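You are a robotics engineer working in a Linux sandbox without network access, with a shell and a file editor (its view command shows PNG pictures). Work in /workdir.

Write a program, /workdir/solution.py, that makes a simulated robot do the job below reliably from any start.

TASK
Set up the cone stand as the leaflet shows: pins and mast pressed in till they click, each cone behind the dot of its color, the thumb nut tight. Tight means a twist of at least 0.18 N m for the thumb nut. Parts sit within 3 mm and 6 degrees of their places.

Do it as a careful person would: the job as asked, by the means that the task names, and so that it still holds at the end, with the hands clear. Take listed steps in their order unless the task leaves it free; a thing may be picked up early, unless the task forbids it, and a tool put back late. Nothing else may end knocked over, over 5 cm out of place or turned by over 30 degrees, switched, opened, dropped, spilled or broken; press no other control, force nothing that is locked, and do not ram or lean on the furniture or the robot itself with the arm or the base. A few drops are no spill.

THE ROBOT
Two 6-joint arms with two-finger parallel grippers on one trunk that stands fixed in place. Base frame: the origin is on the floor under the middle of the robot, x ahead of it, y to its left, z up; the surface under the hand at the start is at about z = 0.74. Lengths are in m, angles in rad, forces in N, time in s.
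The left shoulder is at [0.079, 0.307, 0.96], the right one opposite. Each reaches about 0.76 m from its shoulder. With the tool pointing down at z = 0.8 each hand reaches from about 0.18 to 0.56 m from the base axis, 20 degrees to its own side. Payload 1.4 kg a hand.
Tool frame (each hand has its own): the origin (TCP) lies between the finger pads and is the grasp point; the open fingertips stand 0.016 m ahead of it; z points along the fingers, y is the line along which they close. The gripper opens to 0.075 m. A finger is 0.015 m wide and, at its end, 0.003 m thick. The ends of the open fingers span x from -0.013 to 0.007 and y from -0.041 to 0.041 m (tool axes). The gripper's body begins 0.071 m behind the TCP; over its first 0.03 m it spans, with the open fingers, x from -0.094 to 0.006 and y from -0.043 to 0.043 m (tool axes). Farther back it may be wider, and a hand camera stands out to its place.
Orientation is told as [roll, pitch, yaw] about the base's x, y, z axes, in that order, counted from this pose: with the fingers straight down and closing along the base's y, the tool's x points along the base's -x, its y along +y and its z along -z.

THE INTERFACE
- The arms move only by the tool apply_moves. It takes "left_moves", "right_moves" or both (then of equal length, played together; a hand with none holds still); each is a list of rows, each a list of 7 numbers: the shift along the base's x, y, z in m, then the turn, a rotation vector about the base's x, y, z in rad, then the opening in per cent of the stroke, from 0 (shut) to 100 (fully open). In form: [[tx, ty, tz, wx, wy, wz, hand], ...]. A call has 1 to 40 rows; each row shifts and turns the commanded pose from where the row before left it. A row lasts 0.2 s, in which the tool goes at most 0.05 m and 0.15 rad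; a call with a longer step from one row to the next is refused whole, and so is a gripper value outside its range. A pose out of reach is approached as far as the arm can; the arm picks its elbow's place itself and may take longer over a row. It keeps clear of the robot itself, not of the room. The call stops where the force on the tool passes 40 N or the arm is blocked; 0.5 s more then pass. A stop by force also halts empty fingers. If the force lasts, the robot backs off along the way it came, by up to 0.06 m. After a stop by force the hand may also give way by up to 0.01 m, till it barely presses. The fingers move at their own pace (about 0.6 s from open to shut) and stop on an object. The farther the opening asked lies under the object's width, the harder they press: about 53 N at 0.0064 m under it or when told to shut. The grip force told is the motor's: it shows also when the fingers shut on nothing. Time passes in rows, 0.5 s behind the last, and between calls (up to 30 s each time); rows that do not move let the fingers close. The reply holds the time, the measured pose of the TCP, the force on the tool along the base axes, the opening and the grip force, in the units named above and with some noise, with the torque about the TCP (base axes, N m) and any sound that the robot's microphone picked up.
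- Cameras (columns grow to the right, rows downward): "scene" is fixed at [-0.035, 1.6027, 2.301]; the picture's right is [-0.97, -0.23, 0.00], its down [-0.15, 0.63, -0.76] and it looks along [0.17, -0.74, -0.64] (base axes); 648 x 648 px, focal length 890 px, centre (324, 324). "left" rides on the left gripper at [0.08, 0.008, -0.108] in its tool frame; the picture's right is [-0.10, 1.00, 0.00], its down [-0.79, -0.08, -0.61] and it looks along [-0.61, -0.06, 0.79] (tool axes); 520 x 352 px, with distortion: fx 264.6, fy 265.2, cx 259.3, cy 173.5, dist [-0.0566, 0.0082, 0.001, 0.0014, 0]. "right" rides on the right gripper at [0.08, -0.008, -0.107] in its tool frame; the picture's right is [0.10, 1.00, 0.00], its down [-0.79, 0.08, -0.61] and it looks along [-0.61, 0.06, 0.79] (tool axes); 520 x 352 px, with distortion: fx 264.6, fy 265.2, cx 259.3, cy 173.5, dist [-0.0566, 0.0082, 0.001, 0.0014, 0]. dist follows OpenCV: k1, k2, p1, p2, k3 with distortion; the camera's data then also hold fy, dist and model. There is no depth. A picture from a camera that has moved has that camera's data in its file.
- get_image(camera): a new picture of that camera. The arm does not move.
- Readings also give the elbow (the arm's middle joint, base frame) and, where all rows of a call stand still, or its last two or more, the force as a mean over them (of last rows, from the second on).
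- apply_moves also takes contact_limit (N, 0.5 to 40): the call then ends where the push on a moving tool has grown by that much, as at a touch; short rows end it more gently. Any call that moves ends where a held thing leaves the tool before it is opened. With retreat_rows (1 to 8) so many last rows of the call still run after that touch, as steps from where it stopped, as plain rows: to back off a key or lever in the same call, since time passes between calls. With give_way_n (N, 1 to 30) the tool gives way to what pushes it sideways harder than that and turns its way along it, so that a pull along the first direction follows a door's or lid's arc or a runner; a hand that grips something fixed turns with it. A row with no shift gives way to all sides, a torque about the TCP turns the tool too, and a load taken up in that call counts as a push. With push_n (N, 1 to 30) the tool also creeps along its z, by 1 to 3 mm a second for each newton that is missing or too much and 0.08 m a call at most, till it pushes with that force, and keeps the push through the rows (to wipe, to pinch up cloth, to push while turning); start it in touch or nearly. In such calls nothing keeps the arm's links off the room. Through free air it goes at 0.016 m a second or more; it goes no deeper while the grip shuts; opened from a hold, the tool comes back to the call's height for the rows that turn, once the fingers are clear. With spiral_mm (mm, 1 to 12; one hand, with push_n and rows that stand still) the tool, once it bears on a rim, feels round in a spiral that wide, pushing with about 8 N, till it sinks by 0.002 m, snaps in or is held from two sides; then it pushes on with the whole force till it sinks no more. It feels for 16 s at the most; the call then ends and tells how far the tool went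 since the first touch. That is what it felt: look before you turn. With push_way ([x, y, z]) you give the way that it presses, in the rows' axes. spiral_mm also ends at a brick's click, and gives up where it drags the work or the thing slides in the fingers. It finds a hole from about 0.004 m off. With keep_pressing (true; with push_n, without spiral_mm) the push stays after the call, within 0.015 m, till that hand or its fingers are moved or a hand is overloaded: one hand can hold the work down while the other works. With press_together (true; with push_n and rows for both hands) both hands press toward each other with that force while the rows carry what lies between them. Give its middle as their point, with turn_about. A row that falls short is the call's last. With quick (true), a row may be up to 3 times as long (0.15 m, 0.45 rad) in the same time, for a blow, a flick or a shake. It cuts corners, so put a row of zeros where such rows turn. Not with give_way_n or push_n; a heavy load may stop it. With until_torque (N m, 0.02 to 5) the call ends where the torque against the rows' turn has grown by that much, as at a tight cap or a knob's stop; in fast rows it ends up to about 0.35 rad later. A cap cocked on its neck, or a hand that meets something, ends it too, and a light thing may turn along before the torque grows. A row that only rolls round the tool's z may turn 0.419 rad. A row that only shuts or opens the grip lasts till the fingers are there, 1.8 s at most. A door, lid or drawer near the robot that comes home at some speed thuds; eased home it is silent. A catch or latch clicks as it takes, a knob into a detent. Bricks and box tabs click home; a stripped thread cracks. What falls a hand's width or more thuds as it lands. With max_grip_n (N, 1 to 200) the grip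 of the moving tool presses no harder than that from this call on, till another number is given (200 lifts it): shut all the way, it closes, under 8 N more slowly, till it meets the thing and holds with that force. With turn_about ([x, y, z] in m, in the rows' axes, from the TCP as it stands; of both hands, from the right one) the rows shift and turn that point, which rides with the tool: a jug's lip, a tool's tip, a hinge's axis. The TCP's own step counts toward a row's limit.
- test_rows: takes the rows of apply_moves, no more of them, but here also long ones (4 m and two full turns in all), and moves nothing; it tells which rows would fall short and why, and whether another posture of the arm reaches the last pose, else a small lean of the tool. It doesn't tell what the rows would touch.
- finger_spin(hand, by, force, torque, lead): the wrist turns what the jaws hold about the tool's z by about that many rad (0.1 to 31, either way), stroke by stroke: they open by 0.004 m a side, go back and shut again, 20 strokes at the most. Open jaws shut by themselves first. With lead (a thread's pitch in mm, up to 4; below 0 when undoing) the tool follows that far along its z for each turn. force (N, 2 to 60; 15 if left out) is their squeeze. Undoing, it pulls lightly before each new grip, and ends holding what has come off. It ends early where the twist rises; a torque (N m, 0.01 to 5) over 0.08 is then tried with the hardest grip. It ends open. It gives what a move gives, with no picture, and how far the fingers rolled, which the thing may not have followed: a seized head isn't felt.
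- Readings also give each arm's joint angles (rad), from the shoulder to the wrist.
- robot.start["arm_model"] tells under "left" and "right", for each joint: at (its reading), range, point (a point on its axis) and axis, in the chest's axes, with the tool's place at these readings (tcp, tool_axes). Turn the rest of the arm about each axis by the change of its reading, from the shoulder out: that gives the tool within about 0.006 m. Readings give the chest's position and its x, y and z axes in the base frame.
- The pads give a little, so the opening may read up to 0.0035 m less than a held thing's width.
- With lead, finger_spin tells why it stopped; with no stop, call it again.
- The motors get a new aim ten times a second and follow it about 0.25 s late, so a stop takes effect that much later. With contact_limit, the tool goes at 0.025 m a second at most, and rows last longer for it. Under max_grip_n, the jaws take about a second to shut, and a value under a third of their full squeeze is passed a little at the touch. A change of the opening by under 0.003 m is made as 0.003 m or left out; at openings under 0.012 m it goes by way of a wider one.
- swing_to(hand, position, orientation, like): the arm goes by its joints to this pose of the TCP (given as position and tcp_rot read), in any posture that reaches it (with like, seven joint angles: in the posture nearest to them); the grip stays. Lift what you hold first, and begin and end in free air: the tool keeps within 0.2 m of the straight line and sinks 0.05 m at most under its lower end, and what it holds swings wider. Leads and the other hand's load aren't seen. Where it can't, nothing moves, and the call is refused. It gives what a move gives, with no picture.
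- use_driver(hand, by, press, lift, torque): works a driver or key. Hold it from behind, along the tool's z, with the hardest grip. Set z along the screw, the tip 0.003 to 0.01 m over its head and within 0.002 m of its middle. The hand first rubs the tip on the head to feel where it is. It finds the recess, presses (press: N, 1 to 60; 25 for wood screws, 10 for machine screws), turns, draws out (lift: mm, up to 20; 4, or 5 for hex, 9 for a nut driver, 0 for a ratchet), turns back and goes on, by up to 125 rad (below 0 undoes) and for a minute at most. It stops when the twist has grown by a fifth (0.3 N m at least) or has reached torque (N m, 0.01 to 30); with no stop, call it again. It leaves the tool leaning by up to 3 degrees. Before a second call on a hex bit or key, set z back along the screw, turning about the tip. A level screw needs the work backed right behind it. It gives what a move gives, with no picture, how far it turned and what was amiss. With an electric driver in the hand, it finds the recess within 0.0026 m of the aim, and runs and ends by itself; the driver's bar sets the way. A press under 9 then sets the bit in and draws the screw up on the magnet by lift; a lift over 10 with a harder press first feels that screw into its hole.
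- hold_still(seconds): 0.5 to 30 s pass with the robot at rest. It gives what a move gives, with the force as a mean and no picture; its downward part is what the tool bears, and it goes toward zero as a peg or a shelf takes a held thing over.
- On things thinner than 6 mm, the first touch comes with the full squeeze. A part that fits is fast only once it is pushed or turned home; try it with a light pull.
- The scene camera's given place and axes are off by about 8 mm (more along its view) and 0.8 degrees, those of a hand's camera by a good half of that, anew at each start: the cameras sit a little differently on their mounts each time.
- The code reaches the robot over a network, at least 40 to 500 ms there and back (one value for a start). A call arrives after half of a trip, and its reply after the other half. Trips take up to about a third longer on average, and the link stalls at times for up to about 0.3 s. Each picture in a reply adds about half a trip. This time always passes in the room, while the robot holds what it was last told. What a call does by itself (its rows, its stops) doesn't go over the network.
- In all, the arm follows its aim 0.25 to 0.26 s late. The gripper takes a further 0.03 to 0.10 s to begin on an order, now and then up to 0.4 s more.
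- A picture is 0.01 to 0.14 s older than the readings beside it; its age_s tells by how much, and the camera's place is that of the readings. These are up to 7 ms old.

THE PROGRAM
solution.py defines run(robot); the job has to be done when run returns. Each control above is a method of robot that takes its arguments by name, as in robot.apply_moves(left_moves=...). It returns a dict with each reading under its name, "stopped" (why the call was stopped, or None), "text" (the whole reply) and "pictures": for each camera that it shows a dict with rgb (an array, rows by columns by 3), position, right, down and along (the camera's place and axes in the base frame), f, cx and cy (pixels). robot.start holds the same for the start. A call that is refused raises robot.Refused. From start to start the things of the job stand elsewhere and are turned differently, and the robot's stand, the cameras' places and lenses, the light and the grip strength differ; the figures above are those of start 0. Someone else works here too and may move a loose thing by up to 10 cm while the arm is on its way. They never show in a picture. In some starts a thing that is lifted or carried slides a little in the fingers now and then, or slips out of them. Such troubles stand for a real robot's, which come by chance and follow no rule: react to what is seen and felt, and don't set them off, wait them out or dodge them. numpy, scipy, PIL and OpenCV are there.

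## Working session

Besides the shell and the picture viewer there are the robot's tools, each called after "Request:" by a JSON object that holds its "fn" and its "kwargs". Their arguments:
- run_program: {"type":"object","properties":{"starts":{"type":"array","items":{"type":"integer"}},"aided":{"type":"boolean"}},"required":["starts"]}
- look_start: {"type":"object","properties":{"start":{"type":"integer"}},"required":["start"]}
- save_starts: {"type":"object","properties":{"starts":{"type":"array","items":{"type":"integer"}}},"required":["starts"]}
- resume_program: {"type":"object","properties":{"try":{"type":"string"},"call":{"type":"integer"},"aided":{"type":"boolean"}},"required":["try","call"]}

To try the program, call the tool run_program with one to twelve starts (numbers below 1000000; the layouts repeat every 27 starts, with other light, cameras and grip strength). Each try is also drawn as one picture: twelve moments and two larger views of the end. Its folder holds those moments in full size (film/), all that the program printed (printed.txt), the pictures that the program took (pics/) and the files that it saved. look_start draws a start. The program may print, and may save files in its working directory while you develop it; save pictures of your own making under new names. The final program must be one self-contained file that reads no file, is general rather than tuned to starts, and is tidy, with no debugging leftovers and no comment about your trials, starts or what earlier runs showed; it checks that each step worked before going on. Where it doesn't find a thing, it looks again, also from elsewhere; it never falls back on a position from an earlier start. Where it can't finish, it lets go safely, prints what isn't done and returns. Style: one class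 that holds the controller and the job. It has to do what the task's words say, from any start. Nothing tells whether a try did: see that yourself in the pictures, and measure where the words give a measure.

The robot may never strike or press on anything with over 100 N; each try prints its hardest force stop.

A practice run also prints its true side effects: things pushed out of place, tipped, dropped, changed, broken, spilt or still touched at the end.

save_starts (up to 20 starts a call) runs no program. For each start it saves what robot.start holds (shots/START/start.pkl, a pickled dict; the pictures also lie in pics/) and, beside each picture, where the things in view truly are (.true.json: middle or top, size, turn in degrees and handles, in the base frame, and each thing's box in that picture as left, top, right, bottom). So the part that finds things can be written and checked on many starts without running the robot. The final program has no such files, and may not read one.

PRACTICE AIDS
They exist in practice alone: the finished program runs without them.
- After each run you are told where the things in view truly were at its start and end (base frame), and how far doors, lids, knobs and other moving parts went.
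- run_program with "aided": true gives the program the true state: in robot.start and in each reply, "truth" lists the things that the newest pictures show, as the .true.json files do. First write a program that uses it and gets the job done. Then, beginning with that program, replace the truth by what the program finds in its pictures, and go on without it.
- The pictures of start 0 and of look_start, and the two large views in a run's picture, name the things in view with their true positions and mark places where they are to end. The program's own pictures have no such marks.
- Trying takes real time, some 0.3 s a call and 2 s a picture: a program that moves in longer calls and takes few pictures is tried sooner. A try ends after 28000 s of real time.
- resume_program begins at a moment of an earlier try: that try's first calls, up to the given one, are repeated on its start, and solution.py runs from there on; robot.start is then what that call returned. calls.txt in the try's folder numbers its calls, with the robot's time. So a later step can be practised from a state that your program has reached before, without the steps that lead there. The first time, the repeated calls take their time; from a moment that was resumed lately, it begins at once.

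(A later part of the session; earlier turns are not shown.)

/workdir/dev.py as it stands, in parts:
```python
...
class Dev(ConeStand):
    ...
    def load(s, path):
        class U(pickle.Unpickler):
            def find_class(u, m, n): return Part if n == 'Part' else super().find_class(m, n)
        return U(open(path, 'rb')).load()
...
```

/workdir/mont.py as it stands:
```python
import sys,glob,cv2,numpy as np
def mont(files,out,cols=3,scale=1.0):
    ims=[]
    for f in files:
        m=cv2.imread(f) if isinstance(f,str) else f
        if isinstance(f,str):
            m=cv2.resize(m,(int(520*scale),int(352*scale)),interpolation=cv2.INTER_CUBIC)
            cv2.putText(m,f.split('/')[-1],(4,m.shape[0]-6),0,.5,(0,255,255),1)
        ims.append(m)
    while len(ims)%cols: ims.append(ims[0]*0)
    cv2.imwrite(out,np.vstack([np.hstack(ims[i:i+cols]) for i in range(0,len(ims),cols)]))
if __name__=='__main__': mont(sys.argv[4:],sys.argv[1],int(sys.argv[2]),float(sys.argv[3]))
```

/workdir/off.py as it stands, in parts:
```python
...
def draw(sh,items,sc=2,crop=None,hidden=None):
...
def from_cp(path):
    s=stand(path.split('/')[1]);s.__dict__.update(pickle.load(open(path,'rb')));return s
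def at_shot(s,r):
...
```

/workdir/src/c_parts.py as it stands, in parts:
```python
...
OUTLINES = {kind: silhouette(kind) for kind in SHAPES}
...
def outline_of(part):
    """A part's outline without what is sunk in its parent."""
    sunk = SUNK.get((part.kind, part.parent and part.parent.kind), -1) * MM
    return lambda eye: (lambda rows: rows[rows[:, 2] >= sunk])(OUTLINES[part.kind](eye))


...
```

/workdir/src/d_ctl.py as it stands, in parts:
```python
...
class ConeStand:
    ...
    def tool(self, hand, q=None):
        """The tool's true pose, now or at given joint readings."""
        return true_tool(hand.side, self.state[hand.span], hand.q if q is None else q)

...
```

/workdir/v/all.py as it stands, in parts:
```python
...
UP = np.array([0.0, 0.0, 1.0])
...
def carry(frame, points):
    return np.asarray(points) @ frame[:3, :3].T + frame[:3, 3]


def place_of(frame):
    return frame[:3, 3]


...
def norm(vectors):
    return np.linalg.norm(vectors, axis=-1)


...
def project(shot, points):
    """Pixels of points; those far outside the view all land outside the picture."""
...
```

```bash
cd /workdir && cut -c1-230 runs/023_start10/log.txt | sed -n 20,150p
```

```text
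[65 t134]   nut  [478.3 257.7 744.3] yaw -89.9 tilt 2.8
[65 t134] checkpoint 01_pin call 65 cpu 13
[65 t134] GRASP pin  left az 15 lean 25 follow 1 roll 0 ease 0.99 [398.5 415.7 752.3] yaw 0.5 tilt 0.4
[68 t143]   fit sight pin 0.98 d [-1.7  1.9  0.4] z 752.7 tilt 1.4
[70 t145]   fit sight pin 0.88 d [ 0.6 -2.4 -0.5] z 752.2 tilt 1.4
[72 t147]   fit sight pin 0.94 d [ 0.4 -0.6 -0.1] z 752.1 tilt 1.3
[74 t151]   shut 10.6
[76 t152] measure pin [0] own 0.92/73 [] grip [ 0.6  0.4 -0.7  0.4 -1.  -0. ]
[76 t152] DELIVER pin base [ 394.9 -102.8  749. ] yaw 1.3 tilt 0.0
[77 t162]   lookouts [array([ -47.9, -286. ,  135.2])]
[80 t167] measure pin [1, 0] own 0.79/62 joint 0.97/38 d [0.2 0.6 1.7] grip [ 0.3  0.1  1.1 -0.9  0.9  0. ]
[80 t167]     at [-1.3 -1.  51. ] ERR [ 0.4 -0.5  1. ] tilt 1.2/1
[81 t171]     stroke [-0.8  0.2 -2.  -0.2 -0.  -0.2] sag [ 0.6  0.4 -3.3 -2.4  3.5  1.7] lag [ 3.4 13.   6.8  8.4  8.7  6.7]
[82 t173]     stroke [ 0.1  0.7  0.9 -0.1 -0.  -0. ] sag [ 1.8  0.7 -2.  -3.8  5.1  2.4] lag [ 3.2 13.   7.   8.6  8.4  6.5]
[84 t173] measure pin [1, 1] own 0.93/74 joint 1.00/38 d [ 0.5 -0.4 -0.5] grip [ 0.5 -0.  -1.1  0.8 -0.1 -0.4]
[84 t173]     at [ 1.  -0.5 15.4] ERR [ 0.4 -0.9  0.4] tilt 0.7/1
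[85 t176]     stroke [ 1.8  0.5  1.9  0.3 -0.2  0.1] sag [ 0.8  0.5  1.7 -5.1  1.9  1.6] lag [ 3.4 13.   7.8  8.9  9.   6.7]
[86 t178]     stroke [ 0.2 -0.1 -0.1 -0.  -0.   0.1] sag [ 0.7  0.2  2.  -4.8  1.8  0.8] lag [ 3.4 12.9  7.8  8.8  9.   6.8]
[88 t178] measure pin [1, 1] own 0.85/69 joint 0.87/34 d [ 1.6 -0.9 -0.8] grip [-0.9 -0.2 -1.1 -0.1  1.5  0.1]
[88 t178]     at [-0.8  0.4 13.7] ERR [ 0.7 -0.7 -0.3] tilt 1.5/0
[89 t181]   press 0 w0.0 aim 5.7 at [ 1.  -0.5  9.5] rot [-0.  -0.  -0.1] F [ 4.8 -7.   2. ]
[90 t183]   press 2 w0.8 aim 1.5 at [-0.3 -0.8  5.4] rot [ 0.  -0.1  0.2] F [ 0.7 -1.9  5.6]
[91 t185]   press 3 w1.6 aim 1.0 at [-0.6  0.1  4.1] rot [-0.4 -0.1 -0.5] F [-1.6  0.6  5.9]
[92 t186]   press 9 w0.0 aim 3.1 at [-0.7  0.9  3.5] rot [-0.   0.1  0.1] F [ 0.3 -0.2 10.4]
[93 t188]   press 15 w0.0 aim 2.5 at [-1.4  1.   1. ] rot [ 0.1  0.4 -0.3] F [-0.8 -0.2 15.6]
[94 t189]    >> heard: snap
[94 t189]   press 20 w0.0 aim 0.0 at [-3.6  3.9 -6.8] rot [0.  0.9 0.1] F [ 1.2 -3.4 21.2]
[95 t191]   press 0 w0.0 aim -1.0 at [ 0.8 -0.7 -0.3] rot [-0.  -0.3 -0.1] F [-8.1  7.9 -3.4]
[99 t194] confirm pin [1, 1] 0.93 [ 0.3  0.  -0.1 -0.3  0.1  0. ]
[99 t194]   placed ERR [-0.1 -0.3  0. ] tilt 0.0/1
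[99 t194] checkpoint 02_pin call 99 cpu 20
[99 t194] GRASP pin  left az 0 lean 25 follow 1 roll 0 ease 1.00 [399.5 295.8 751.5] yaw 0.5 tilt 0.4
[103 t208]   fit sight pin 1.00 d [-0.4  0.9  0.7] z 752.3 tilt 0.9
[105 t211]   fit sight pin 1.00 d [-1.1 -0.5 -0.6] z 751.7 tilt 0.6
[107 t213]   fit sight pin 0.99 d [ 1.  -1.5  0.1] z 751.8 tilt 0.9
[109 t216]   shut 11.0
[111 t218] measure pin [0] own 0.99/74 [] grip [ 0.1 -0.1 -1.2  0.  -0.7 -0. ]
[111 t218] DELIVER pin base [393.2 -30.8 749. ] yaw 1.4 tilt 0.0
[112 t224]   lookouts [array([-149.7, -248.4,  135.2])]
[115 t229] measure pin [1, 1] own 0.97/73 joint 1.00/41 d [-0.6  0.6  0.6] grip [-0.6  0.   0.7 -0.  -0.1  0. ]
[115 t229]     at [-1.4  0.1 48.3] ERR [0.3 0.1 0.3] tilt 0.4/1
[116 t232]     stroke [-0.6 -0.4  0.3 -0.5  0.3  0.1] sag [ 1.1 -2.6 -2.2 -1.8  0.7  2.6] lag [ 3.6 13.9  9.4 10.7  8.1  6.1]
[117 t235]     stroke [-0.5  1.  -0.5  0.1 -0.1  0.3] sag [ 1.8 -1.6 -5.1  0.8 -0.8  0.8] lag [ 3.5 14.1  8.8 10.2  8.4  6.4]
[118 t237]     stroke [-2.5 -0.7 -0.9 -0.1  0.6  0.1] sag [ 1.5 -2.7 -4.  -4.1 -0.2 -1. ] lag [ 3.6 13.8  9.1 11.2  8.3  6.8]
[119 t239]     stroke [ 3.  -0.5 -0.  -0.  -0.6 -0.1] sag [ 1.1 -2.7 -5.4  3.   0.3 -0.3] lag [ 3.6 13.8  8.8  9.7  8.1  6.6]
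[121 t239] measure pin [1, 1] own 0.91/68 joint 0.81/29 d [-0.7  0.5  0.1] grip [ 0.2  0.1  0.1  0.2  0.1 -0. ]
[121 t239]     at [ 2.1 -2.6 15.2] ERR [0.3 0.4 0.2] tilt 0.6/0
[122 t242]     stroke [ 1.   0.   2.2  0.1 -0.2 -0.2] sag [ 1.  -1.1 -3.8  1.4  0.4  1.3] lag [ 3.7 14.2  9.1 10.1  8.1  6.3]
[123 t244]     stroke [ 0.4 -0.2 -0.4 -0.  -0.  -0. ] sag [ 0.8 -2.  -3.2  1.9  0.6  1.4] lag [ 3.7 14.   9.2 10.   8.1  6.3]
[125 t244] measure pin [1, 1] own 0.99/74 joint 0.86/30 d [-0.7  0.4  0. ] grip [ 0.1 -0.4 -0.3 -0.  -0.1 -0. ]
[125 t244]     at [-0.1 -0.9 14.4] ERR [-0.5 -0.1 -0.6] tilt 0.1/1
[126 t247]   press 0 w0.0 aim 6.4 at [ 0.4 -0.7  9.5] rot [ 0.1 -0.2 -0.1] F [ 1.4 -1.3  3.8]
[127 t249]   press 2 w0.8 aim 1.5 at [-0.3 -0.6  6.8] rot [-0.  -0.3 -0.1] F [ 1.  -1.1  5.7]
[128 t251]   press 3 w1.6 aim 1.0 at [ 0.5 -0.9  6.1] rot [-0.2 -0.3  0.1] F [ 3.4 -4.5  7.8]
[129 t253]   press 4 w2.4 aim 1.0 at [ 0.1 -0.1  4.7] rot [ 0.5  0.1 -0.2] F [-0.8  0.3  8.6]
[130 t254]   press 9 w0.0 aim 3.7 at [-1.  -0.4  4. ] rot [ 0.1  0.2 -0.1] F [-2.7  0.8 10.4]
[131 t255]   press 15 w0.0 aim 3.0 at [-1.5  0.8  2.1] rot [ 0.   0.4 -0.2] F [-0.1 -1.9 16.3]
[132 t257]    >> heard: snap
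[132 t257]   press 20 w0.0 aim 1.1 at [-3.5  3.2 -3.7] rot [ 0.1  0.9 -0.1] F [-2.6  0.6 22. ]
[133 t259]   press 0 w0.0 aim -1.0 at [0.9 0.  0.8] rot [-0.2 -0.1  0.2] F [-2.   1.3 -3.5]
[137 t262] confirm pin [1, 1] 0.94 [-0.4 -0.4 -0.5  0.2  0.4 -0.3]
[137 t262]   placed ERR [-0.4  0.7  0. ] tilt 0.0/1
[137 t262] checkpoint 03_pin call 137 cpu 25
[137 t262] GRASP pin  left az 345 lean 25 follow 1 roll 0 ease 0.99 [400.  235.8 751.2] yaw 0.5 tilt 0.4
[141 t273]   fit sight pin 0.97 d [0.9 0.9 0.5] z 751.6 tilt 0.5
[143 t275]   fit sight pin 0.99 d [-0.9 -1.5 -0.7] z 750.9 tilt 0.3
[145 t277]   fit sight pin 0.96 d [ 3.6 -2.3 -3.4] z 747.5 tilt 0.3
[147 t280]   shut 10.6
[149 t282] measure pin [0] own 0.96/72 [] grip [ 0.2  0.4  0.   0.4 -0.8 -0. ]
[149 t282] DELIVER pin base [391.4  41.3 749. ] yaw 1.4 tilt 0.0
[150 t285]   lookouts [array([-118.7, -264.6,  135.2])]
[153 t290] measure pin [1, 1] own 0.84/63 joint 0.59/24 d [-2.7  1.9  3.3] grip [-2.8  2.5  3.5 -1.  -3.1  0.1]
[153 t290]     at [-2.7  3.  52.1] ERR [-0.4  1.2 -1. ] tilt 3.5/1
[154 t293]     stroke [-1.6 -1.5 -0.9  0.   0.1  0.1] sag [ 2.6 -2.9 -5.9  4.   2.7  3. ] lag [ 3.7 15.  10.   9.9  8.3  6.7]
[155 t295]     stroke [-0.5 -0.8 -0.2  0.1  0.1  0. ] sag [ 1.3 -4.2 -4.   2.1  2.   1.7] lag [ 4.  14.7 10.4 10.3  8.4  7. ]
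[156 t298]     stroke [-0.4 -0.6 -0.4 -0.  -0.3 -0.2] sag [-0.  -2.5 -8.1  6.6  1.3  2.3] lag [ 4.2 15.1  9.6  9.4  8.6  6.9]
[158 t298] measure pin [1, 1] own 0.87/66 joint 0.92/36 d [-2.7  1.8  2. ] grip [-1.3 -1.4 -1.8  0.7  2.9 -0.1]
[158 t298]     at [-2.3 -1.4 12.8] ERR [ 0.8  0.3 -2.3] tilt 2.7/4
[159 t301]     stroke [ 0.4 -0.3 -0.   0.   0.2 -0.1] sag [ 0.2 -4.7 -4.   3.4  2.2  3.1] lag [ 4.2 14.6 10.4 10.   8.4  6.7]
[161 t301] measure pin [1, 1] own 0.93/70 joint 0.85/33 d [-3.   1.7  1.8] grip [ 0.3 -1.1  0.6 -0.4 -0.9 -0.1]
[161 t301]     at [ 0.1 -1.7 15.7] ERR [ 0.1  0.4 -2.3] tilt 0.8/2
[162 t304]     stroke [-1.4 -0.3 -0.4  0.1  0.2  0. ] sag [-0.7 -5.3 -3.6  1.3  1.9  1.8] lag [ 4.4 14.5 10.4 10.4  8.4  7. ]
[163 t306]     stroke [-0.2 -0.8  1.4 -0.1 -0.2  0. ] sag [-1.6 -2.3 -5.7  2.7  1.6  0.5] lag [ 4.5 15.1 10.  10.2  8.5  7.2]
[164 t308]     stroke [-0.3  0.8  0.2  0.2  0.   0.1] sag [-1.4 -1.9 -5.8  1.6  0.2  0.3] lag [ 4.5 15.2 10.  10.4  8.8  7.3]
[166 t308] measure pin [1, 1] own 0.72/58 joint 0.85/34 d [-0.8  0.6  1.3] grip [-0.3  1.1 -0.6  0.4  1.5  0.1]
[166 t308]     at [-0.1  1.9 14.6] ERR [ 0.2 -0.  -2.4] tilt 1.6/2
[167 t311]     stroke [-0.4 -0.6 -0.8  0.1  0.  -0. ] sag [-2.7 -2.8 -6.   2.4 -0.7 -0.6] lag [ 4.8 15.  10.  10.2  9.   7.4]
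[168 t314]     stroke [-1.9  0.1 -2.2  0.1  0.6 -0.1] sag [-2.9 -6.3 -4.3 -0.7  0.4 -0.4] lag [ 4.8 14.3 10.3 10.8  8.7  7.4]
[169 t316]     stroke [ 2.2 -0.   1.8 -0.2 -0.3  0.2] sag [-1.7 -5.2 -2.5 -0.4  0.4 -1.3] lag [ 4.6 14.5 10.7 10.8  8.7  7.6]
[170 t318]     stroke [-0.3  0.5  0.8 -0.1 -0.   0.3] sag [-0.9 -3.1 -4.2 -0.1  0.5 -3.1] lag [ 4.4 14.9 10.3 10.7  8.7  7.9]
[172 t318] measure pin [1, 1] own 0.88/66 joint 0.82/33 d [-3.2  1.5  1.2] grip [ 1.  -1.1 -0.  -0.6 -1.4 -0.1]
[172 t318]     at [ 0.6 -0.8 15.8] ERR [ 0.1 -0.3 -3.2] tilt 1.6/1
[173 t320]   press 0 w0.0 aim 7.8 at [ 0.6 -0.   9.7] rot [-0.  -0.2 -0.3] F [-4.1  1.8  1. ]
[174 t322]   press 0 w0.0 aim 1.7 at [-0.1  0.2  8.5] rot [ 0.  -0.1 -0.1] F [-0.8  1.   6.7]
[175 t324]   press 2 w0.8 aim 1.0 at [ 2.8 -1.5  8.2] rot [-0.3 -0.7 -0. ] F [-4.8  3.8  7. ]
[176 t326]   press 3 w1.6 aim 1.0 at [ 5.9 -5.   7.7] rot [-0.5 -1.6  0. ] F [-1.2  1.5  7.8]
[177 t328]   press 4 w2.4 aim 1.0 at [ 8.6 -5.   4.6] rot [-0.9 -1.5 -0.4] F [ 4.1 -3.5  8. ]
[178 t329]   press 9 w0.0 aim 3.6 at [ 7.6 -5.2  4.5] rot [-0.8 -1.5 -0.2] F [ 4.7 -3.6  6.2]
[179 t330]   press 15 w0.0 aim 3.5 at [ 5.5 -4.8  2.6] rot [-0.7 -1.1 -0.1] F [ 1.9 -2.  14.1]
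[180 t332]   press 20 w0.0 aim 1.6 at [ 4.5 -3.7  1.1] rot [-0.3 -1.2 -0.1] F [ 1.2 -0.7 17.9]
[181 t333]   press 25 w0.0 aim 0.1 at [ 3.3 -0.8 -2.3] rot [-0.1 -0.4  0.1] F [-3.8  1.4 23.9]
[182 t335]   press 30 w0.0 aim -3.3 at [ 0.3 -0.7 -5.9] rot [ 0.1 -0.2 -0.1] F [ 2.9 -1.7 28.2]
[183 t336]    >> stops so far: 1 | stopped in row 3 (left hand): the arm was blocked; the commanded pose is now the measured one
[183 t336]   press 35 w0.0 aim -6.9 at [ 9.1 -6.1  0.5] rot [-0.7 -1.9  0.2] F [0.1 0.7 4.2]
[183 t336] TROUBLE RuntimeError('the left arm was stopped: stopped in row 3 (left hand): the arm was blocked; the commanded pose is now the measured one') ['fit_next:1875', 'deliver:2023', 'deliver:1654', 'press_home:1707', 'press
[183 t336] recover
[184 t338]    >> stops so far: 1
[185 t338]    >> stops so far: 1
[186 t343]    >> stops so far: 1
[187 t344]    >> stops so far: 1
[188 t347]    >> stops so far: 1
[189 t352]    >> stops so far: 1
[190 t356]    >> stops so far: 1
[191 t356] DELIVER pin base [389.8 113.  749. ] yaw 1.4 tilt 0.0
[192 t360]    >> stops so far: 1
[193 t364]    >> stops so far: 1
[193 t364]   lookouts [array([ -43.4, -286.7,  135.2])]
[194 t370]    >> stops so far: 1
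[196 t370] measure pin [1, 1] own 0.91/72 joint 0.41/16 d [-1.3  0.8  1.6] grip [-1.9  0.8 -1.4 -0.1  3.4  0.3]
[196 t370]     at [-11.3  -3.5  40.8] ERR [ 3.  -0.9 -8.3] tilt 4.5/14
[197 t373]    >> stops so far: 1
[197 t373]     stroke [ 0.4 -1.   0.4 -0.2  0.2  0.2] sag [  2.6 -21.6 -16.6  -8.6  -6.7   3.8] lag [ 3.  15.9 10.8 10.9  8.1  4.5]
[198 t375]    >> stops so far: 1
[198 t375]     stroke [-0.3  0.1  1.7  0.   0.1 -0. ] sag [  2.8 -20.  -14.3 -13.5  -6.4   4. ] lag [ 3.  16.2 11.3 11.9  8.   4.4]
[200 t375] measure pin [1, 1] own 0.91/74 joint 0.43/15 d [ 0.3 -0.5 -1. ] grip [-0.1 -1.   0.4  0.7  1.8 -0.2]
[200 t375]     at [-0.5 -0.8 17.3] ERR [ 4.9 -2.  -7.8] tilt 2.1/10
[201 t378]    >> stops so far: 1
[201 t378]     stroke [-0.2 -0.1 -0.5  0.3  0.1 -0.1] sag [  1.1 -21.6 -12.4 -15.4  -8.9   4.3] lag [ 3.3 15.9 11.7 12.3  8.5  4.4]
[203 t378] measure pin [1, 1] own 0.90/73 joint 0.35/13 d [ 1.1 -0.7 -1.2] grip [ 1.4 -0.5 -1.1 -0.5 -1.6 -0. ]
[203 t378]     at [ 1.1 -1.  13.5] ERR [ 5.2 -1.9 -8.5] tilt 1.5/8
[204 t382]    >> stops so far: 1
```

```bash
cd /workdir && grep -v "stops so far: 1$" runs/023_start10/log.txt | cut -c1-200 | sed -n 140,200p; cat shots.py; ls runs/023_start10 runs/023_start10/film | head -40
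```

```text
[207 t384]     at [-2.5  1.5 14.9] ERR [ 4.6 -1.5 -8.2] tilt 1.6/9
[208 t387]     stroke [-1.1  0.3 -1.7 -0.   0.4 -0.1] sag [  0.7 -23.3 -12.8 -14.   -6.7   5.1] lag [ 3.4 15.6 11.6 12.   8.1  4.2]
[209 t389]     stroke [-0.8  0.7 -1.3  0.   0.3  0.3] sag [  1.5 -25.4 -11.9 -15.3  -7.    3.5] lag [ 3.2 15.1 11.8 12.2  8.1  4.5]
[210 t391]     stroke [ 0.3  0.4  1.2 -0.1 -0.3  0.3] sag [  2.4 -22.1 -14.6 -13.1  -7.2   1.8] lag [ 3.1 15.8 11.3 11.8  8.2  4.8]
[212 t391] measure pin [1, 1] own 0.90/73 joint 0.42/16 d [-0.8  0.4  0.5] grip [ 1.3 -1.   0.1 -0.5 -1.2 -0.1]
[212 t391]     at [ 1.4 -1.  16.3] ERR [ 4.6 -1.6 -8.7] tilt 1.6/7
[213 t394]   press 0 w0.0 aim 8.3 at [-0.5 -0.7  8.9] rot [ 0.2 -0.  -0.4] F [-0.4  0.6 -0.6]
[214 t395]   press 0 w0.0 aim 1.0 at [ 1.4 -0.9  3.2] rot [-0.2 -0.2 -0.3] F [-1.2 -0.5  4.4]
[215 t397]   press 9 w0.0 aim 2.2 at [-0.3 -0.4  1.8] rot [ 0.2  0.1 -0.4] F [-1.4  0.1 11.9]
[216 t398]   press 15 w0.0 aim 0.8 at [ 5.6 -3.1 -0.2] rot [-0.2 -0.9 -0.3] F [ 0.2 -1.5 16.6]
[217 t399]   press 20 w0.0 aim -1.2 at [ 2.5 -1.1 -2.1] rot [ 0.  -0.5 -0.3] F [ 3.5 -3.1 15.6]
[218 t401]   press 25 w0.0 aim -3.1 at [14.4 -7.9 -9.5] rot [-0.5 -2.2 -0.3] F [ 3.  -2.8 19. ]
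[219 t403]    >> stops so far: 2 | stopped in row 3 (left hand): the arm was blocked; the commanded pose is now the measured one
[219 t403]   press 30 w0.0 aim -10.5 at [ 32.3 -19.4  -6.6] rot [-1.8 -6.3 -0.1] F [ 0.2 -0.8  0.9]
[219 t403] TROUBLE RuntimeError('the left arm was stopped: stopped in row 3 (left hand): the arm was blocked; the commanded pose is now the measured one') ['fit_next:1875', 'deliver:2023', 'deliver:16
[219 t403] recover
[220 t404]    >> stops so far: 2
[221 t405]    >> stops so far: 2
[222 t410]    >> stops so far: 2
[223 t411]    >> stops so far: 2
[224 t414]    >> stops so far: 2
[225 t418]    >> stops so far: 2
[226 t422]    >> stops so far: 2
[227 t422] DELIVER pin base [390.2 112.4 749. ] yaw 1.4 tilt 0.0
[228 t426]    >> stops so far: 2
[229 t431]    >> stops so far: 2
[229 t431]   lookouts [array([-139.2, -254.4,  135.2])]
[230 t431] TROUBLE Stop() ['fit_next:1875', 'deliver:2023', 'deliver:1646', 'measure:2025', 'measure:1382', 'travel:1068', 'follow:963', 'send:910', 'apply:916', 'call:1955']
import sys,pickle,cv2,numpy as np
from mont import mont
class Lazy(dict):
    def __missing__(s,k):
        if k!='rgb': raise KeyError(k)
        return cv2.imread(f"runs/{s['run']}/pics/{s['file']:03d}_{s['hand']}.png")[...,::-1].copy()
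def load(run): 
    L=pickle.load(open(f'runs/{run}/log.pkl','rb'))
    for s in L['shots']:
        if 'png' in s: s['rgb']=cv2.imdecode(s['png'],1)
    L['shots']=[Lazy(s,run=run) for s in L['shots']]
    return L
if __name__=='__main__':
    L=load(sys.argv[1])['shots'];sel=eval('np.r_['+sys.argv[2]+']') if len(sys.argv)>2 else range(len(L))
    cols=int(sys.argv[3]) if len(sys.argv)>3 else 3;sc=float(sys.argv[4]) if len(sys.argv)>4 else 1
    crop=eval(sys.argv[5]) if len(sys.argv)>5 else None
    ims=[]
    for i in sel:
        if i>=len(L): break
        s=L[i];m=s['rgb'][...,::-1]
        if crop: m=m[crop[1]:crop[3],crop[0]:crop[2]]
        m=cv2.resize(m,None,fx=sc,fy=sc,interpolation=cv2.INTER_CUBIC);cv2.putText(m,f"{i} c{s['n']} {s['hand'][0]} {s['tag']}",(4,m.shape[0]-6),0,.5,(0,255,255),1);ims.append(m)
    mont(ims,'v/a.png',cols);print(len(L))
runs/023_start10:
calls.txt
cp_01_pin.pkl
cp_02_pin.pkl
cp_03_pin.pkl
film
film.png
log.pkl
log.txt
pics
printed.txt
solution.py

runs/023_start10/film:
00_0s.png
01_22s.png
02_48s.png
03_71s.png
04_106s.png
05_134s.png
06_171s.png
07_202s.png
08_251s.png
09_301s.png
10_375s.png
11_431s.png
```

```bash
cd /workdir && grep -v "stops so far: 1$" runs/023_start2/log.txt | grep -v stroke | cut -c1-200 | sed -n 20,140p
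```

```text
[65 t122]   nut  [487.1 329.3 743.8] yaw -90.1 tilt 1.0
[65 t122] checkpoint 01_pin call 65 cpu 13
[65 t122] GRASP pin  left az 15 lean 25 follow 1 roll 0 ease 0.99 [408.4 368.8 754.4] yaw 2.2 tilt 0.3
[68 t128]   fit sight pin 1.00 d [-2.9 -1.4 -0.5] z 754.0 tilt 0.9
[70 t130]   fit sight pin 1.00 d [-1.2 -1.  -0.9] z 753.1 tilt 0.8
[72 t132]   fit sight pin 0.99 d [ 1.5 -1.  -1.2] z 751.9 tilt 0.8
[74 t135]   shut 10.5
[76 t136] measure pin [0] own 0.97/74 [] grip [ 4.5  0.8 -3.   0.3 -2.4 -0. ]
[76 t136] DELIVER pin base [415.1 -33.2 749. ] yaw 8.6 tilt 0.0
[77 t144]   lookouts [array([-158.3, -243. ,  135.2])]
[80 t148] measure pin [1, 1] own 0.84/63 joint 0.61/27 d [-1.4  1.3  1.8] grip [-2.   1.3  0.9  0.7 -1.1 -0.1]
[80 t148]     at [-0.6  1.2 49.3] ERR [-1.1  0.7 -0.7] tilt 1.4/3
[86 t158] measure pin [1, 1] own 0.92/69 joint 0.56/23 d [-1.7  1.1  0.3] grip [ 0.2 -1.  -1.3 -0.2  1.1  0.1]
[86 t158]     at [-0.7 -1.8 16. ] ERR [-1.6  0.5 -2. ] tilt 1.1/4
[90 t162] measure pin [1, 1] own 0.90/70 joint 0.88/35 d [ 0.6 -0.4 -0.4] grip [-1.5 -0.5 -0.1 -0.9  3.4 -0.1]
[90 t162]     at [-1.1  1.6 14.2] ERR [-0.8 -0.3 -2.9] tilt 3.7/3
[94 t168] measure pin [1, 1] own 0.91/67 joint 0.55/22 d [-1.8  1.3  0.5] grip [ 2.3 -0.2  1.   0.6 -3.3 -0.1]
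[94 t168]     at [ 1.5 -2.8 17.4] ERR [-0.6  0.  -1.7] tilt 3.5/0
[100 t176] measure pin [1, 1] own 0.95/71 joint 0.56/23 d [-1.5  0.9  0.4] grip [-0.7  0.5 -0.2  0.4 -0.7  0.2]
[100 t176]     at [ 0.1  1.3 15.5] ERR [-1.2  0.3 -2.5] tilt 0.7/3
[101 t178]   press 0 w0.0 aim 7.5 at [ 1.4 -0.8  9.1] rot [ 0.2 -0.5  0.1] F [-5.8  5.4  0.5]
[102 t180]   press 0 w0.0 aim 1.1 at [ 0.5 -1.4  6.5] rot [-0.  -0.5 -0.2] F [-1.1  0.4  2.9]
[103 t182]   press 2 w0.8 aim 1.0 at [ 0.9 -1.2  5.6] rot [-0.1 -0.4  0. ] F [-5.6  4.5  2.8]
[104 t183]   press 3 w1.6 aim 1.0 at [ 0.4 -1.7  2.8] rot [-0.1 -0.5  0.1] F [ 5.1 -4.9  7.7]
[105 t185]   press 9 w0.0 aim 1.8 at [-0.8 -1.5  0.9] rot [-0.4  0.   0. ] F [ 0.8 -2.   8.6]
[106 t186]   press 15 w0.0 aim -0.1 at [-2.1 -1.9 -1.8] rot [-0.6 -0.2  0.2] F [ 3.1 -4.9 15.6]
[107 t187]   press 20 w0.0 aim -2.8 at [-3.5 -2.2 -3.9] rot [-1.   0.3  0.1] F [-0.1 -1.5 20.2]
[108 t189]    >> heard: snap
[108 t189]   press 25 w0.0 aim -4.9 at [-7.8 -0.5 -9.9] rot [-1.2  0.7 -0.1] F [-2.7  2.3 22.2]
[109 t191]   press 0 w0.0 aim -1.0 at [ 0.5 -2.   0.2] rot [-0.2 -0.6  0.2] F [-6.2  6.9 -3.3]
[113 t193] confirm pin [1, 1] 0.9 [ 1.  -0.1 -4.4  0.9  1.1  0.3]
[113 t193]   placed ERR [-1.6  0.9  0. ] tilt 0.0/3
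[113 t193] checkpoint 02_pin call 113 cpu 20
[113 t193] GRASP pin  left az 0 lean 25 follow 1 roll 0 ease 1.00 [410.7 308.8 754.2] yaw 2.2 tilt 0.3
[117 t205]   fit sight pin 0.90 d [-4.3 -0.3 -0.3] z 753.8 tilt 0.6
[119 t207]   fit sight pin 0.93 d [-0.3 -0.1 -1.6] z 752.3 tilt 0.5
[121 t209]   fit sight pin 0.90 d [ 1.7 -2.9 -1. ] z 751.3 tilt 0.5
[123 t212]   shut 10.9
[125 t214] measure pin [0] own 0.84/65 [] grip [ 3.9 -0.2 -3.1  0.1 -2.2  0. ]
[125 t214] DELIVER pin base [404.4  38.4 749. ] yaw 8.7 tilt 0.0
[126 t219]   lookouts [array([ -77.5, -279.5,  135.2])]
[129 t223] measure pin [1, 1] own 0.97/74 joint 0.71/29 d [-1.9  1.3  1.8] grip [-2.   1.   2.2 -0.1 -1.5  0.3]
[129 t223]     at [-1.   2.3 50.3] ERR [-1.1 -0.3 -1.8] tilt 1.8/2
[132 t226] measure pin [1, 1] own 0.88/67 joint 0.95/35 d [-1.5  1.   1. ] grip [-0.4 -1.3 -0.8  0.1  2.3 -0.2]
[132 t226]     at [-1.5 -0.4 12.5] ERR [-0.4 -0.4 -2.6] tilt 2.5/4
[137 t233] measure pin [1, 1] own 0.99/73 joint 0.76/28 d [-1.9  1.2  1.3] grip [ 1.2 -0.1  1.1 -0.  -1.7 -0.1]
[137 t233]     at [ 1.  -1.3 15.8] ERR [-1.1 -0.8 -2.2] tilt 2.0/1
[141 t238] measure pin [1, 1] own 0.97/73 joint 0.76/29 d [-1.9  1.1  1.3] grip [-0.6  0.3 -0.1  0.   0.2  0.1]
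[141 t238]     at [ 0.1  0.3 15.4] ERR [-0.9 -0.2 -1.6] tilt 0.2/3
[142 t240]   press 0 w0.0 aim 7.4 at [ 0.2 -1.2  9.6] rot [ 0.1  0.  -0.2] F [0.7 0.2 3.2]
[143 t242]   press 0 w0.0 aim 1.6 at [ 1.6 -1.2  6.5] rot [-0.3 -0.3  0.2] F [ 0.4 -0.2  4.7]
[144 t244]   press 2 w0.8 aim 1.0 at [-0.6 -3.1  3.9] rot [-0.2 -0.3 -0.3] F [-1.3  1.8  4.7]
[145 t245]   press 9 w0.0 aim 2.9 at [-0.3 -1.6  1.9] rot [-0.5 -0.   0. ] F [ 2.3 -3.   7.9]
[146 t246]   press 15 w0.0 aim 0.9 at [-3.4 -3.7 -1.9] rot [-0.7  0.2 -0.4] F [-0.6  1.3 16.2]
[147 t248]    >> heard: snap
[147 t248]   press 20 w0.0 aim -2.9 at [-2.9 -2.4 -6.7] rot [-1.   0.3 -0. ] F [-0.4  0.  20.3]
[148 t249]   press 0 w0.0 aim -1.0 at [-0.  -2.4 -0.5] rot [-0.2 -0.2 -0.2] F [-5.4  5.3 -6. ]
[152 t252] confirm pin [1, 1] 0.94 [-0.5  0.9 -2.1  0.7  1.3 -0.1]
[152 t252]   placed ERR [-2.1  0.5  0. ] tilt 0.0/3
[152 t252] checkpoint 03_pin call 152 cpu 26
[152 t252] GRASP pin  left az 15 lean 25 follow 1 roll 0 ease 0.99 [406.1 428.8 754.7] yaw 2.2 tilt 0.3
[156 t264]   fit sight pin 1.00 d [-4.6 -0.2 -0.2] z 754.5 tilt 0.9
[158 t266]   fit sight pin 0.95 d [-0.  -0.9 -1.9] z 752.6 tilt 1.2
[160 t268]   fit sight pin 0.84 d [ 2.5 -2.  -1.2] z 751.4 tilt 1.3
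[162 t271]   shut 10.5
[164 t273] measure pin [0] own 0.97/69 [] grip [ 0.1  0.1 -1.3  0.2 -0.5  0. ]
[164 t273] DELIVER pin base [393.8 109.7 749. ] yaw 8.7 tilt 0.0
[165 t278]   lookouts [array([-141.4, -253.2,  135.2])]
[168 t282] measure pin [1, 1] own 0.88/64 joint 1.00/38 d [-0.3  0.3  0.3] grip [-1.2  0.5  0.6 -0.5  1.2  0.2]
[168 t282]     at [ 0.9 -0.9 50. ] ERR [0.  0.3 1. ] tilt 0.9/1
[172 t288] measure pin [1, 1] own 0.85/64 joint 0.97/38 d [ 0.5 -0.5 -1.2] grip [ 0.7 -1.5 -1.5 -0.1  0.7 -0.3]
[172 t288]     at [-1.1 -1.4 12.7] ERR [-0.2 -0.5 -0.3] tilt 0.6/1
[175 t290] measure pin [1, 1] own 0.92/68 joint 0.97/36 d [0.2 0.2 0.3] grip [ 0.7  0.7  2.1  0.3 -0.9 -0. ]
[175 t290]     at [ 1.7 -0.4 17.7] ERR [0.2 0.  0.7] tilt 1.1/0
[178 t293] measure pin [1, 1] own 0.92/70 joint 0.92/35 d [ 1.  -0.7 -1. ] grip [-1.1 -0.2 -2.1 -0.3  1.2  0.1]
[178 t293]     at [-1.   0.8 13. ] ERR [ 0.1 -0.5 -0.1] tilt 1.2/1
[179 t295]   press 0 w0.0 aim 5.0 at [-0.9 -0.9  7.2] rot [-0.1  0.3 -0. ] F [ 1.3 -0.5  5.7]
[180 t296]   press 0 w0.0 aim 1.0 at [-0.2  1.   6.7] rot [-0.1  0.4  0.2] F [-1.9 -0.4  7.1]
[181 t298]   press 2 w0.8 aim 1.0 at [-1.8 -0.8  3.5] rot [ 0.1  0.2 -0.5] F [-6.9  3.9  6.9]
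[182 t300]   press 9 w0.0 aim 2.5 at [-2.6 -0.1  1.8] rot [-0.4  0.3  0.1] F [ 0.3 -1.4 12.5]
[183 t301]   press 15 w0.0 aim 0.8 at [-3.3 -1.6  0.2] rot [-0.6  0.3 -0.1] F [-0.5 -0.5 17.2]
[184 t302]    >> heard: snap
[184 t302]   press 20 w0.0 aim -0.8 at [-6.1 -1.4 -5.9] rot [-1.   0.8 -0.1] F [-0.7 -0.4 20.8]
[185 t304]   press 0 w0.0 aim -1.0 at [0.3 0.6 0.7] rot [-0.2 -0.   0.2] F [ 4.5 -3.6 -4.3]
[189 t307] confirm pin [1, 1] 0.93 [ 0.1 -0.4 -0.9 -0.3 -0.  -0.1]
[189 t307]   placed ERR [ 0.3 -0.9  0. ] tilt 0.0/0
[189 t307] checkpoint 04_pin call 189 cpu 31
[189 t307] GRASP pin  left az 30 lean 25 follow 1 roll 0 ease 1.00 [403.8 488.7 755. ] yaw 2.2 tilt 0.3
[193 t318]   fit sight pin 0.95 d [-1.8 -0.8 -0.2] z 754.8 tilt 1.0
[195 t320]   fit sight pin 0.96 d [-1.6 -0.9 -1.1] z 753.7 tilt 1.3
[197 t322]   fit sight pin 0.98 d [ 1.4  0.5 -2.4] z 751.3 tilt 1.2
[199 t325]   shut 10.9
[201 t326] measure pin [0] own 0.96/73 [] grip [ 0.7  0.2 -0.2  0.2 -0.5 -0. ]
[201 t326] DELIVER pin base [383.  181.2 749. ] yaw 8.6 tilt 0.0
[202 t331]   lookouts [array([-117.4, -265.2,  135.2])]
[205 t336] measure pin [1, 1] own 1.00/75 joint 0.22/9 d [ 0.2 -0.1 -0.3] grip [ 2.1  2.2 -2.9  0.8 -1.5  0.2]
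[205 t336]     at [ 1.5  1.  43.4] ERR [ 2.3 -1.6 -2.6] tilt 1.5/1
[211 t346] measure pin [1, 1] own 0.97/72 joint 0.53/21 d [-2.2  0.7  0.3] grip [-0.7 -2.5  1.6 -0.  -0.2 -0.3]
[211 t346]     at [-2.1 -1.1 16.7] ERR [-0.2 -0.4 -2.3] tilt 0.2/3
[214 t348] measure pin [1, 1] own 0.78/62 joint 0.62/23 d [ 0.6 -0.2 -0. ] grip [-1.6  0.  -0.  -1.3  2.7  0.1]
[214 t348]     at [-0.8  1.8 14.3] ERR [ 0.7  0.5 -1.7] tilt 3.0/3
[217 t351] measure pin [1, 1] own 0.96/72 joint 0.68/27 d [-2.5  1.   0.9] grip [ 1.4  0.6  0.8  1.4 -2.6 -0. ]
[217 t351]     at [ 0.9 -1.1 15.4] ERR [-0.1  0.6 -1.6] tilt 2.9/0
[221 t356] measure pin [1, 1] own 0.97/72 joint 0.66/25 d [-2.3  0.9  0.8] grip [ 0.   0.1  0.1  0.2 -0.2 -0. ]
[221 t356]     at [ 0.7  0.1 14.9] ERR [-0.9  0.1 -2.1] tilt 0.6/3
[222 t358]   press 0 w0.0 aim 6.9 at [-2.3 -0.2  9.2] rot [-0.   0.2 -0.2] F [-3.3  1.8  5.9]
[223 t360]   press 0 w0.0 aim 1.2 at [-1.4  0.1  9.2] rot [-0.   0.  -0.1] F [-3.   0.9  9.9]
[224 t362]   press 2 w0.8 aim 1.2 at [-1.9  0.1  8.5] rot [-0.1  0.1 -0.1] F [-4.2  0.7 10.6]
[225 t364]   press 3 w1.6 aim 1.0 at [-1.5 -0.1  8.5] rot [-0.2  0.1  0.1] F [-2.9  0.7 11.7]
[226 t365]   press 4 w2.4 aim 1.0 at [-0.3 -0.2  8.5] rot [-0.2  0.  -0. ] F [-0.8  0.  13.3]
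[232 t374] measure pin [1, 1] own 0.92/72 joint 0.70/26 d [-0.6  0.3  0.2] grip [-2.3 -0.9 -0.  -1.7  3.   0.1]
[232 t374]     at [-2.3  2.1 14.2] ERR [-0.4 -0.4 -1.9] tilt 3.6/5
[236 t379] measure pin [1, 1] own 0.97/72 joint 0.44/17 d [-2.   0.8  0.7] grip [ 1.1  0.4  0.4  1.3 -2.2 -0.1]
[236 t379]     at [ 1.2 -0.2 15.1] ERR [-0.8  0.4 -1.9] tilt 2.8/1
[240 t384] measure pin [1, 1] own 0.97/72 joint 0.63/24 d [-1.9  0.8  0.6] grip [ 0.3 -0.1 -0.3 -0.2  0.2  0. ]
[240 t384]     at [ 0.  -0.1 15. ] ERR [-0.9  0.6 -2. ] tilt 0.4/4
[241 t386]   press 0 w0.0 aim 7.0 at [ 0.4 -1.2  7.5] rot [ 0.  -0.1 -0.2] F [1.4 0.  3.2]
[242 t388]   press 0 w0.0 aim 1.0 at [ 0.8 -1.1  5.6] rot [ 0.1 -0.3 -0.1] F [-0.1  0.1  5.2]
[243 t390]   press 2 w0.8 aim 1.0 at [ 0.9 -0.4  3.1] rot [ 0.1 -0.3  0. ] F [-3.8  0.   5.8]
[244 t391]   press 9 w0.0 aim 2.1 at [-1.1 -2.6  1.4] rot [-0.3 -0.2 -0.2] F [ 3.4 -1.2  9. ]
[245 t392]   press 15 w0.0 aim 0.4 at [-1.5 -1.9 -0.9] rot [-0.4 -0.2 -0.2] F [-2.5  0.9 15.8]
```

```bash
cd /workdir && cat off.py; cat mont.py; python3 - <<'E'
import pickle,numpy as np
L=pickle.load(open('runs/023_start10/log.pkl','rb'))
for i,s in enumerate(L['shots']):
    if i>24: print(i,s['n'],s['hand'],s['tag'])
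print(L['shots'][40]['truth'][:3])
E
```

```text
import pickle,json,glob,sys,time,__main__
open('/workdir/v/all.py','w').write(''.join(open(f).read() for f in sorted(glob.glob('/workdir/src/[a-z]_*.py'))));exec(compile(open('/workdir/v/all.py').read(),'/workdir/v/all.py','exec'))
from shots import load
from mont import mont
np.set_printoptions(precision=1, suppress=True, linewidth=170)
def show(f): return f'{place_of(f)*1000} yaw {heading(f)/DEG:.1f} tilt {tilt_of(f)/DEG:.1f}'
def stand(run):
    class R: start=pickle.load(open(f'shots/{int(run.split("start")[1])%27}/start.pkl','rb'))
    return ConeStand(R)
def toshot(s,r,keep=False):
    h=s.hands[r['hand']=='right']
    if not keep: s.state=r['state'].copy(); h.mount=r['mount']
    h.q=r['q'];h.opening=r['opening']
    sh=make_shot(dict(rgb=r['rgb'],f=r['f'][0],fy=r['f'][1],cx=r['c'][0],cy=r['c'][1],dist=r['lens']),np.eye(4));sh.hand=h;sh.q=r['q'];sh.opening=r['opening'];o=s.other(h);oq=r.get('oq');oq=s.joints(o,r['other']) if oq is None else oq;o.q=oq;o.opening=r.get('oo',.075);sh.other=(o,oq,o.opening);s.mark_gripper(sh);sh.rec=r
    return sh
def draw(sh,items,sc=2,crop=None,hidden=None):
    m=cv2.resize(sh.rgb[...,::-1].copy(),None,fx=sc,fy=sc,interpolation=cv2.INTER_CUBIC)
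    for frame,outline,col in items:
        _,px,_,_=trace(sh,frame,outline)
        for p,v in zip(px,in_view(sh,px,hidden)):
            if v: cv2.circle(m,tuple(np.int32((p+.5)*sc-.5+.5)),1,col,-1) if sc>2.5 else m.__setitem__((int((p[1]+.5)*sc),int((p[0]+.5)*sc)),col)
    if crop is not None:
        u,v,r=crop;M=np.float32([[1,0,-(u-r)*sc],[0,1,-(v-r)*sc]]).round();m=cv2.warpAffine(m,M,(int(2*r*sc),int(2*r*sc)))
    return m
KINDS = {'spool pin': 'pin', 'square mast': 'mast', 'cone holder': 'holder', 'thread guide bar': 'bar', 'thumb nut': 'nut'}
def tparts(truth):
    out=[]
    for t in truth or ():
        kind='cone' if t['name'].endswith('thread cone') else KINDS.get(t['name'])
        if kind:
            p=Part(kind,t['name'].split()[0] if kind=='cone' else None);p.frame=shift(*t['centre'])@spin((t['yaw']+90)*DEG)@shift(z=-t['size'][2]/2);p.tilt=t['tilt'];out.append(p)
    return out
def residuals(sh,frame,outline,hidden=None,reach=3):
    pts,px,n,sd=trace(sh,frame,outline);o,c=find_edges(sh,px,n,sd,reach);v=in_view(sh,px,hidden)&(c>.08)
    d=carry(inverse(sh.camera),pts)[:,2]
    return carry(inverse(frame),pts)[v]*1000,(o*d/265*1000)[v],(n)[v]
import os
def survey_runs(): return [r for r in sorted(os.listdir('runs')) if r[:3] in('017','018','019') and os.path.getsize(f'runs/{r}/log.pkl')>3e6]
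def load_survey(run,tags=('first','high','survey')):
    s=stand(run);L=load(run)['shots'];last=[r for r in L if r['tag']=='low'][0]
    s.state=last['state'].copy();s.colours=['yellow','green','red','blue'];s.put(s.base,shift(*s.state[30:32],TABLE)@spin(s.state[32]))
    for r in L: s.hands[r['hand']=='right'].mount=r['mount']
    shots=[toshot(s,r,True) for r in L if r['tag'] in tags]
    for h in s.hands: h.cream=np.median([np.median(sample(sh.smooth,px)[in_view(sh,px)],0) for sh in shots if sh.hand is h for px in[project(sh,carry(s.base.frame,PLAIN))] if in_view(sh,px).sum()>8],0)
    T={}
    for r in L:
        for t in r['truth']: T[t['name'],tuple(np.round(t['centre'][:2],2))]=t
    b=[t for t in T.values() if 'stand base' in t['name']][0]
    G=s.base.frame@inverse(shift(*b['centre'][:2],TABLE)@spin((b['yaw']+90)*DEG))
    P=tparts(T.values())
    for p in P: p.frame=G@p.frame
    return s,shots,P
def true_things(k):
    T={}
    for c in('scene','left','right'):
        for th in json.load(open(f'shots/{k}/pics/000_{c}.true.json'))['things']: T[(th['name'],tuple(th['centre']))]=th
    return list(T.values())
def true_stand(k):
    s=stand(f'start{k}');T=true_things(k);P=tparts(T);s.colours=['yellow','green','red','blue'];s.ceiling=TRAY
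    b=[t for t in T if 'stand base' in t['name']][0];s.put(s.base,shift(*b['centre'][:2],TABLE)@spin((b['yaw']+90)*DEG))
    pins=sorted([place_of(p.frame) for p in P if p.kind=='pin'],key=lambda p:p[1]);d=pins[-1]-pins[0]
    s.put(s.rack,shift(*np.mean(pins,0)[:2],TRAY)@spin(math.atan2(-d[0],d[1])))
    for p in s.lost():
        c=[q for q in P if q.kind==p.kind and q.colour==p.colour]
        if c: P.remove(c[0]);f=c[0].frame;s.put(p,f@spin(wrap(heading(f),math.pi)-heading(f)))
        else: s.parts.remove(p)
    for h in s.hands: h.q=s.joints(h,hand_pose((0.24,-0.45*h.side,1.03),-0.6*h.side,20*DEG));h.aim=h.read=s.tool(h)
    return s
def load_sv(k):
    s=stand(f'start{k}');s.__dict__.update(pickle.load(open(f'v/sv_start{k}.pkl','rb')));s.ceiling=TRAY
    for h in s.hands: h.q=s.joints(h,hand_pose((0.24,-0.45*h.side,1.03),-0.6*h.side,20*DEG));h.aim=h.read=s.tool(h)
    return s
def topmap(s,sc=1):
    m=np.zeros(s.bare.shape+(3,),np.uint8);m[s.bare]=(90,140,170);m[s.tray]=(150,120,100)
    pts=np.c_[CELLS.reshape(-1,2)]
    for b in s.blocks():
        x,y,yaw,hx,hy,r,lo,hi=b;d=pts-(x,y)
        ins=np.hypot(np.maximum(abs(d@(math.cos(yaw),math.sin(yaw)))-hx,0),np.maximum(abs(d@(-math.sin(yaw),math.cos(yaw)))-hy,0))<=r
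        ins=ins.reshape(m.shape[:2]);m[ins]=m[ins]*.4+np.array((255,255,255) if hi<.77 and hy>.14 else (0,0,200))*.6
    return cv2.resize(m[::-1,::-1],None,fx=sc,fy=sc,interpolation=cv2.INTER_NEAREST)
__main__.Part=Part
import types
sys.modules['partmod']=types.ModuleType('partmod');sys.modules['partmod'].Part=Part
def from_cp(path):
    s=stand(path.split('/')[1]);s.__dict__.update(pickle.load(open(path,'rb')));return s
def at_shot(s,r):
    s.state=r['state'].copy()
    for h,m in zip(s.hands,r['mounts']): h.mount=m;h.load=None
    for p,d in zip(s.parts,r['parts']):
        p.frame,p.seat,p.grip,p.done=d['frame'],d['seat'],d['grip'],d['done'];p.parent=None if d['parent'] is None else s.parts[d['parent']]
        p.hand=d['hand'] and s.hands[d['hand']=='right']
        if p.hand: p.hand.load=p
    sh=toshot(s,r);sh.hand.cream=r['cream'];return sh
import sys,glob,cv2,numpy as np
def mont(files,out,cols=3,scale=1.0):
    ims=[]
    for f in files:
        m=cv2.imread(f) if isinstance(f,str) else f
        if isinstance(f,str):
            m=cv2.resize(m,(int(520*scale),int(352*scale)),interpolation=cv2.INTER_CUBIC)
            cv2.putText(m,f.split('/')[-1],(4,m.shape[0]-6),0,.5,(0,255,255),1)
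        ims.append(m)
    while len(ims)%cols: ims.append(ims[0]*0)
    cv2.imwrite(out,np.vstack([np.hstack(ims[i:i+cols]) for i in range(0,len(ims),cols)]))
if __name__=='__main__': mont(sys.argv[4:],sys.argv[1],int(sys.argv[2]),float(sys.argv[3]))
25 56 right calibrate survey
26 58 right calibrate survey
27 61 left calibrate survey
28 63 left calibrate survey
29 65 left calibrate survey
30 68 left sight pin
31 70 left sight pin
32 72 left sight pin
33 76 left measure pin
34 79 right measure pin
35 80 left measure pin
36 83 right measure pin
37 84 left measure pin
38 87 right measure pin
39 88 left measure pin
40 98 left confirm pin
41 99 right confirm pin
42 103 left sight pin
43 105 left sight pin
44 107 left sight pin
45 111 left measure pin
46 114 right measure pin
47 115 left measure pin
48 120 right measure pin
49 121 left measure pin
50 124 right measure pin
51 125 left measure pin
52 136 left confirm pin
53 137 right confirm pin
54 141 left sight pin
55 143 left sight pin
56 145 left sight pin
57 149 left measure pin
58 152 right measure pin
59 153 left measure pin
60 157 right measure pin
61 158 left measure pin
62 160 right measure pin
63 161 left measure pin
64 165 right measure pin
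65 166 left measure pin
66 171 right measure pin
67 172 left measure pin
68 191 right high_view recover
69 195 right measure recover
70 196 left measure recover
71 199 right measure recover
72 200 left measure recover
73 202 right measure recover
74 203 left measure recover
75 206 right measure recover
76 207 left measure recover
77 211 right measure recover
78 212 left measure recover
79 227 right high_view recover
[{'name': 'cone stand base', 'centre': [0.414, 0.006, 0.762], 'size': [0.292, 0.132, 0.045], 'yaw': -89.0, 'tilt': 0, 'foot_top_z': [0.74, 0.785]}, {'name': 'cone holder', 'centre': [0.236, 0.521, 0.755], 'size': [0.053, 0.05, 0.03], 'yaw': 116.0, 'tilt': 0, 'foot_top_z': [0.74, 0.77]}, {'name': 'yellow thread cone', 'centre': [0.454, -0.371, 0.791], 'size': [0.055, 0.055, 0.086], 'yaw': -91.0, 'tilt': 0, 'foot_top_z': [0.748, 0.834]}]
```

```bash
cd /workdir && cat > t7.py <<'E'
from off import *
run=sys.argv[1];L=load(run)['shots'];s=from_cp(f'runs/{run}/cp_01_pin.pkl');ims=[]
for i in eval(sys.argv[2]):
    r=L[i];nx=L[i+1] if r['tag'].startswith('measure') else r
    sh=at_shot(s,r);items=[]
    for p in s.parts:
        if p.hand: items.append((s.tool(p.hand)@p.grip,OUTLINES[p.kind],(0,0,255)));c=carry(items[-1][0],UP*.04)
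    if not items:
        p=min([p for p in s.parts if p.kind=='pin'],key=lambda p:norm(place_of(p.frame)-place_of(s.tool(sh.hand))));items.append((p.frame,outline_of(p),(0,0,255)));c=carry(p.frame,UP*.04)
    u,v=project(sh,c);m=draw(sh,items,3,(u,v,80));cv2.putText(m,f"{i} {r['hand']}",(4,20),0,.6,(0,255,255),1);ims.append(m)
mont(ims,'v/a.png',3)
E
python3 t7.py 023_start10 "[55,56,57,58,60,66,67,69,70]"
```

```text
[ WARN:0@0.371] global loadsave.cpp:275 findDecoder imread_('runs/023_start10/pics/144_left.png'): can't open/read file: check file path/integrity
Traceback (most recent call last):
  File "/workdir/t7.py", line 5, in <module>
    sh=at_shot(s,r);items=[]
  File "/workdir/off.py", line 93, in at_shot
    sh=toshot(s,r);sh.hand.cream=r['cream'];return sh
  File "/workdir/off.py", line 14, in toshot
    sh=make_shot(dict(rgb=r['rgb'],f=r['f'][0],fy=r['f'][1],cx=r['c'][0],cy=r['c'][1],dist=r['lens']),np.eye(4));sh.hand=h;sh.q=r['q'];sh.opening=r['opening'];o=s.other(h);oq=r.get('oq');oq=s.joints(o,r['other']) if oq is None else oq;o.q=oq;o.opening=r.get('oo',.075);sh.other=(o,oq,o.opening);s.mark_gripper(sh);sh.rec=r
                          ~^^^^^^^
  File "/workdir/shots.py", line 6, in __missing__
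    return cv2.imread(f"runs/{s['run']}/pics/{s['file']:03d}_{s['hand']}.png")[...,::-1].copy()
           ~~~~~~~~~~~~~~~~~~~~~~~~~~~~~~~~~~~~~~~~~~~~~~~~~~~~~~~~~~~~~~~~~~~^^^^^^^^^^
TypeError: 'NoneType' object is not subscriptable
```

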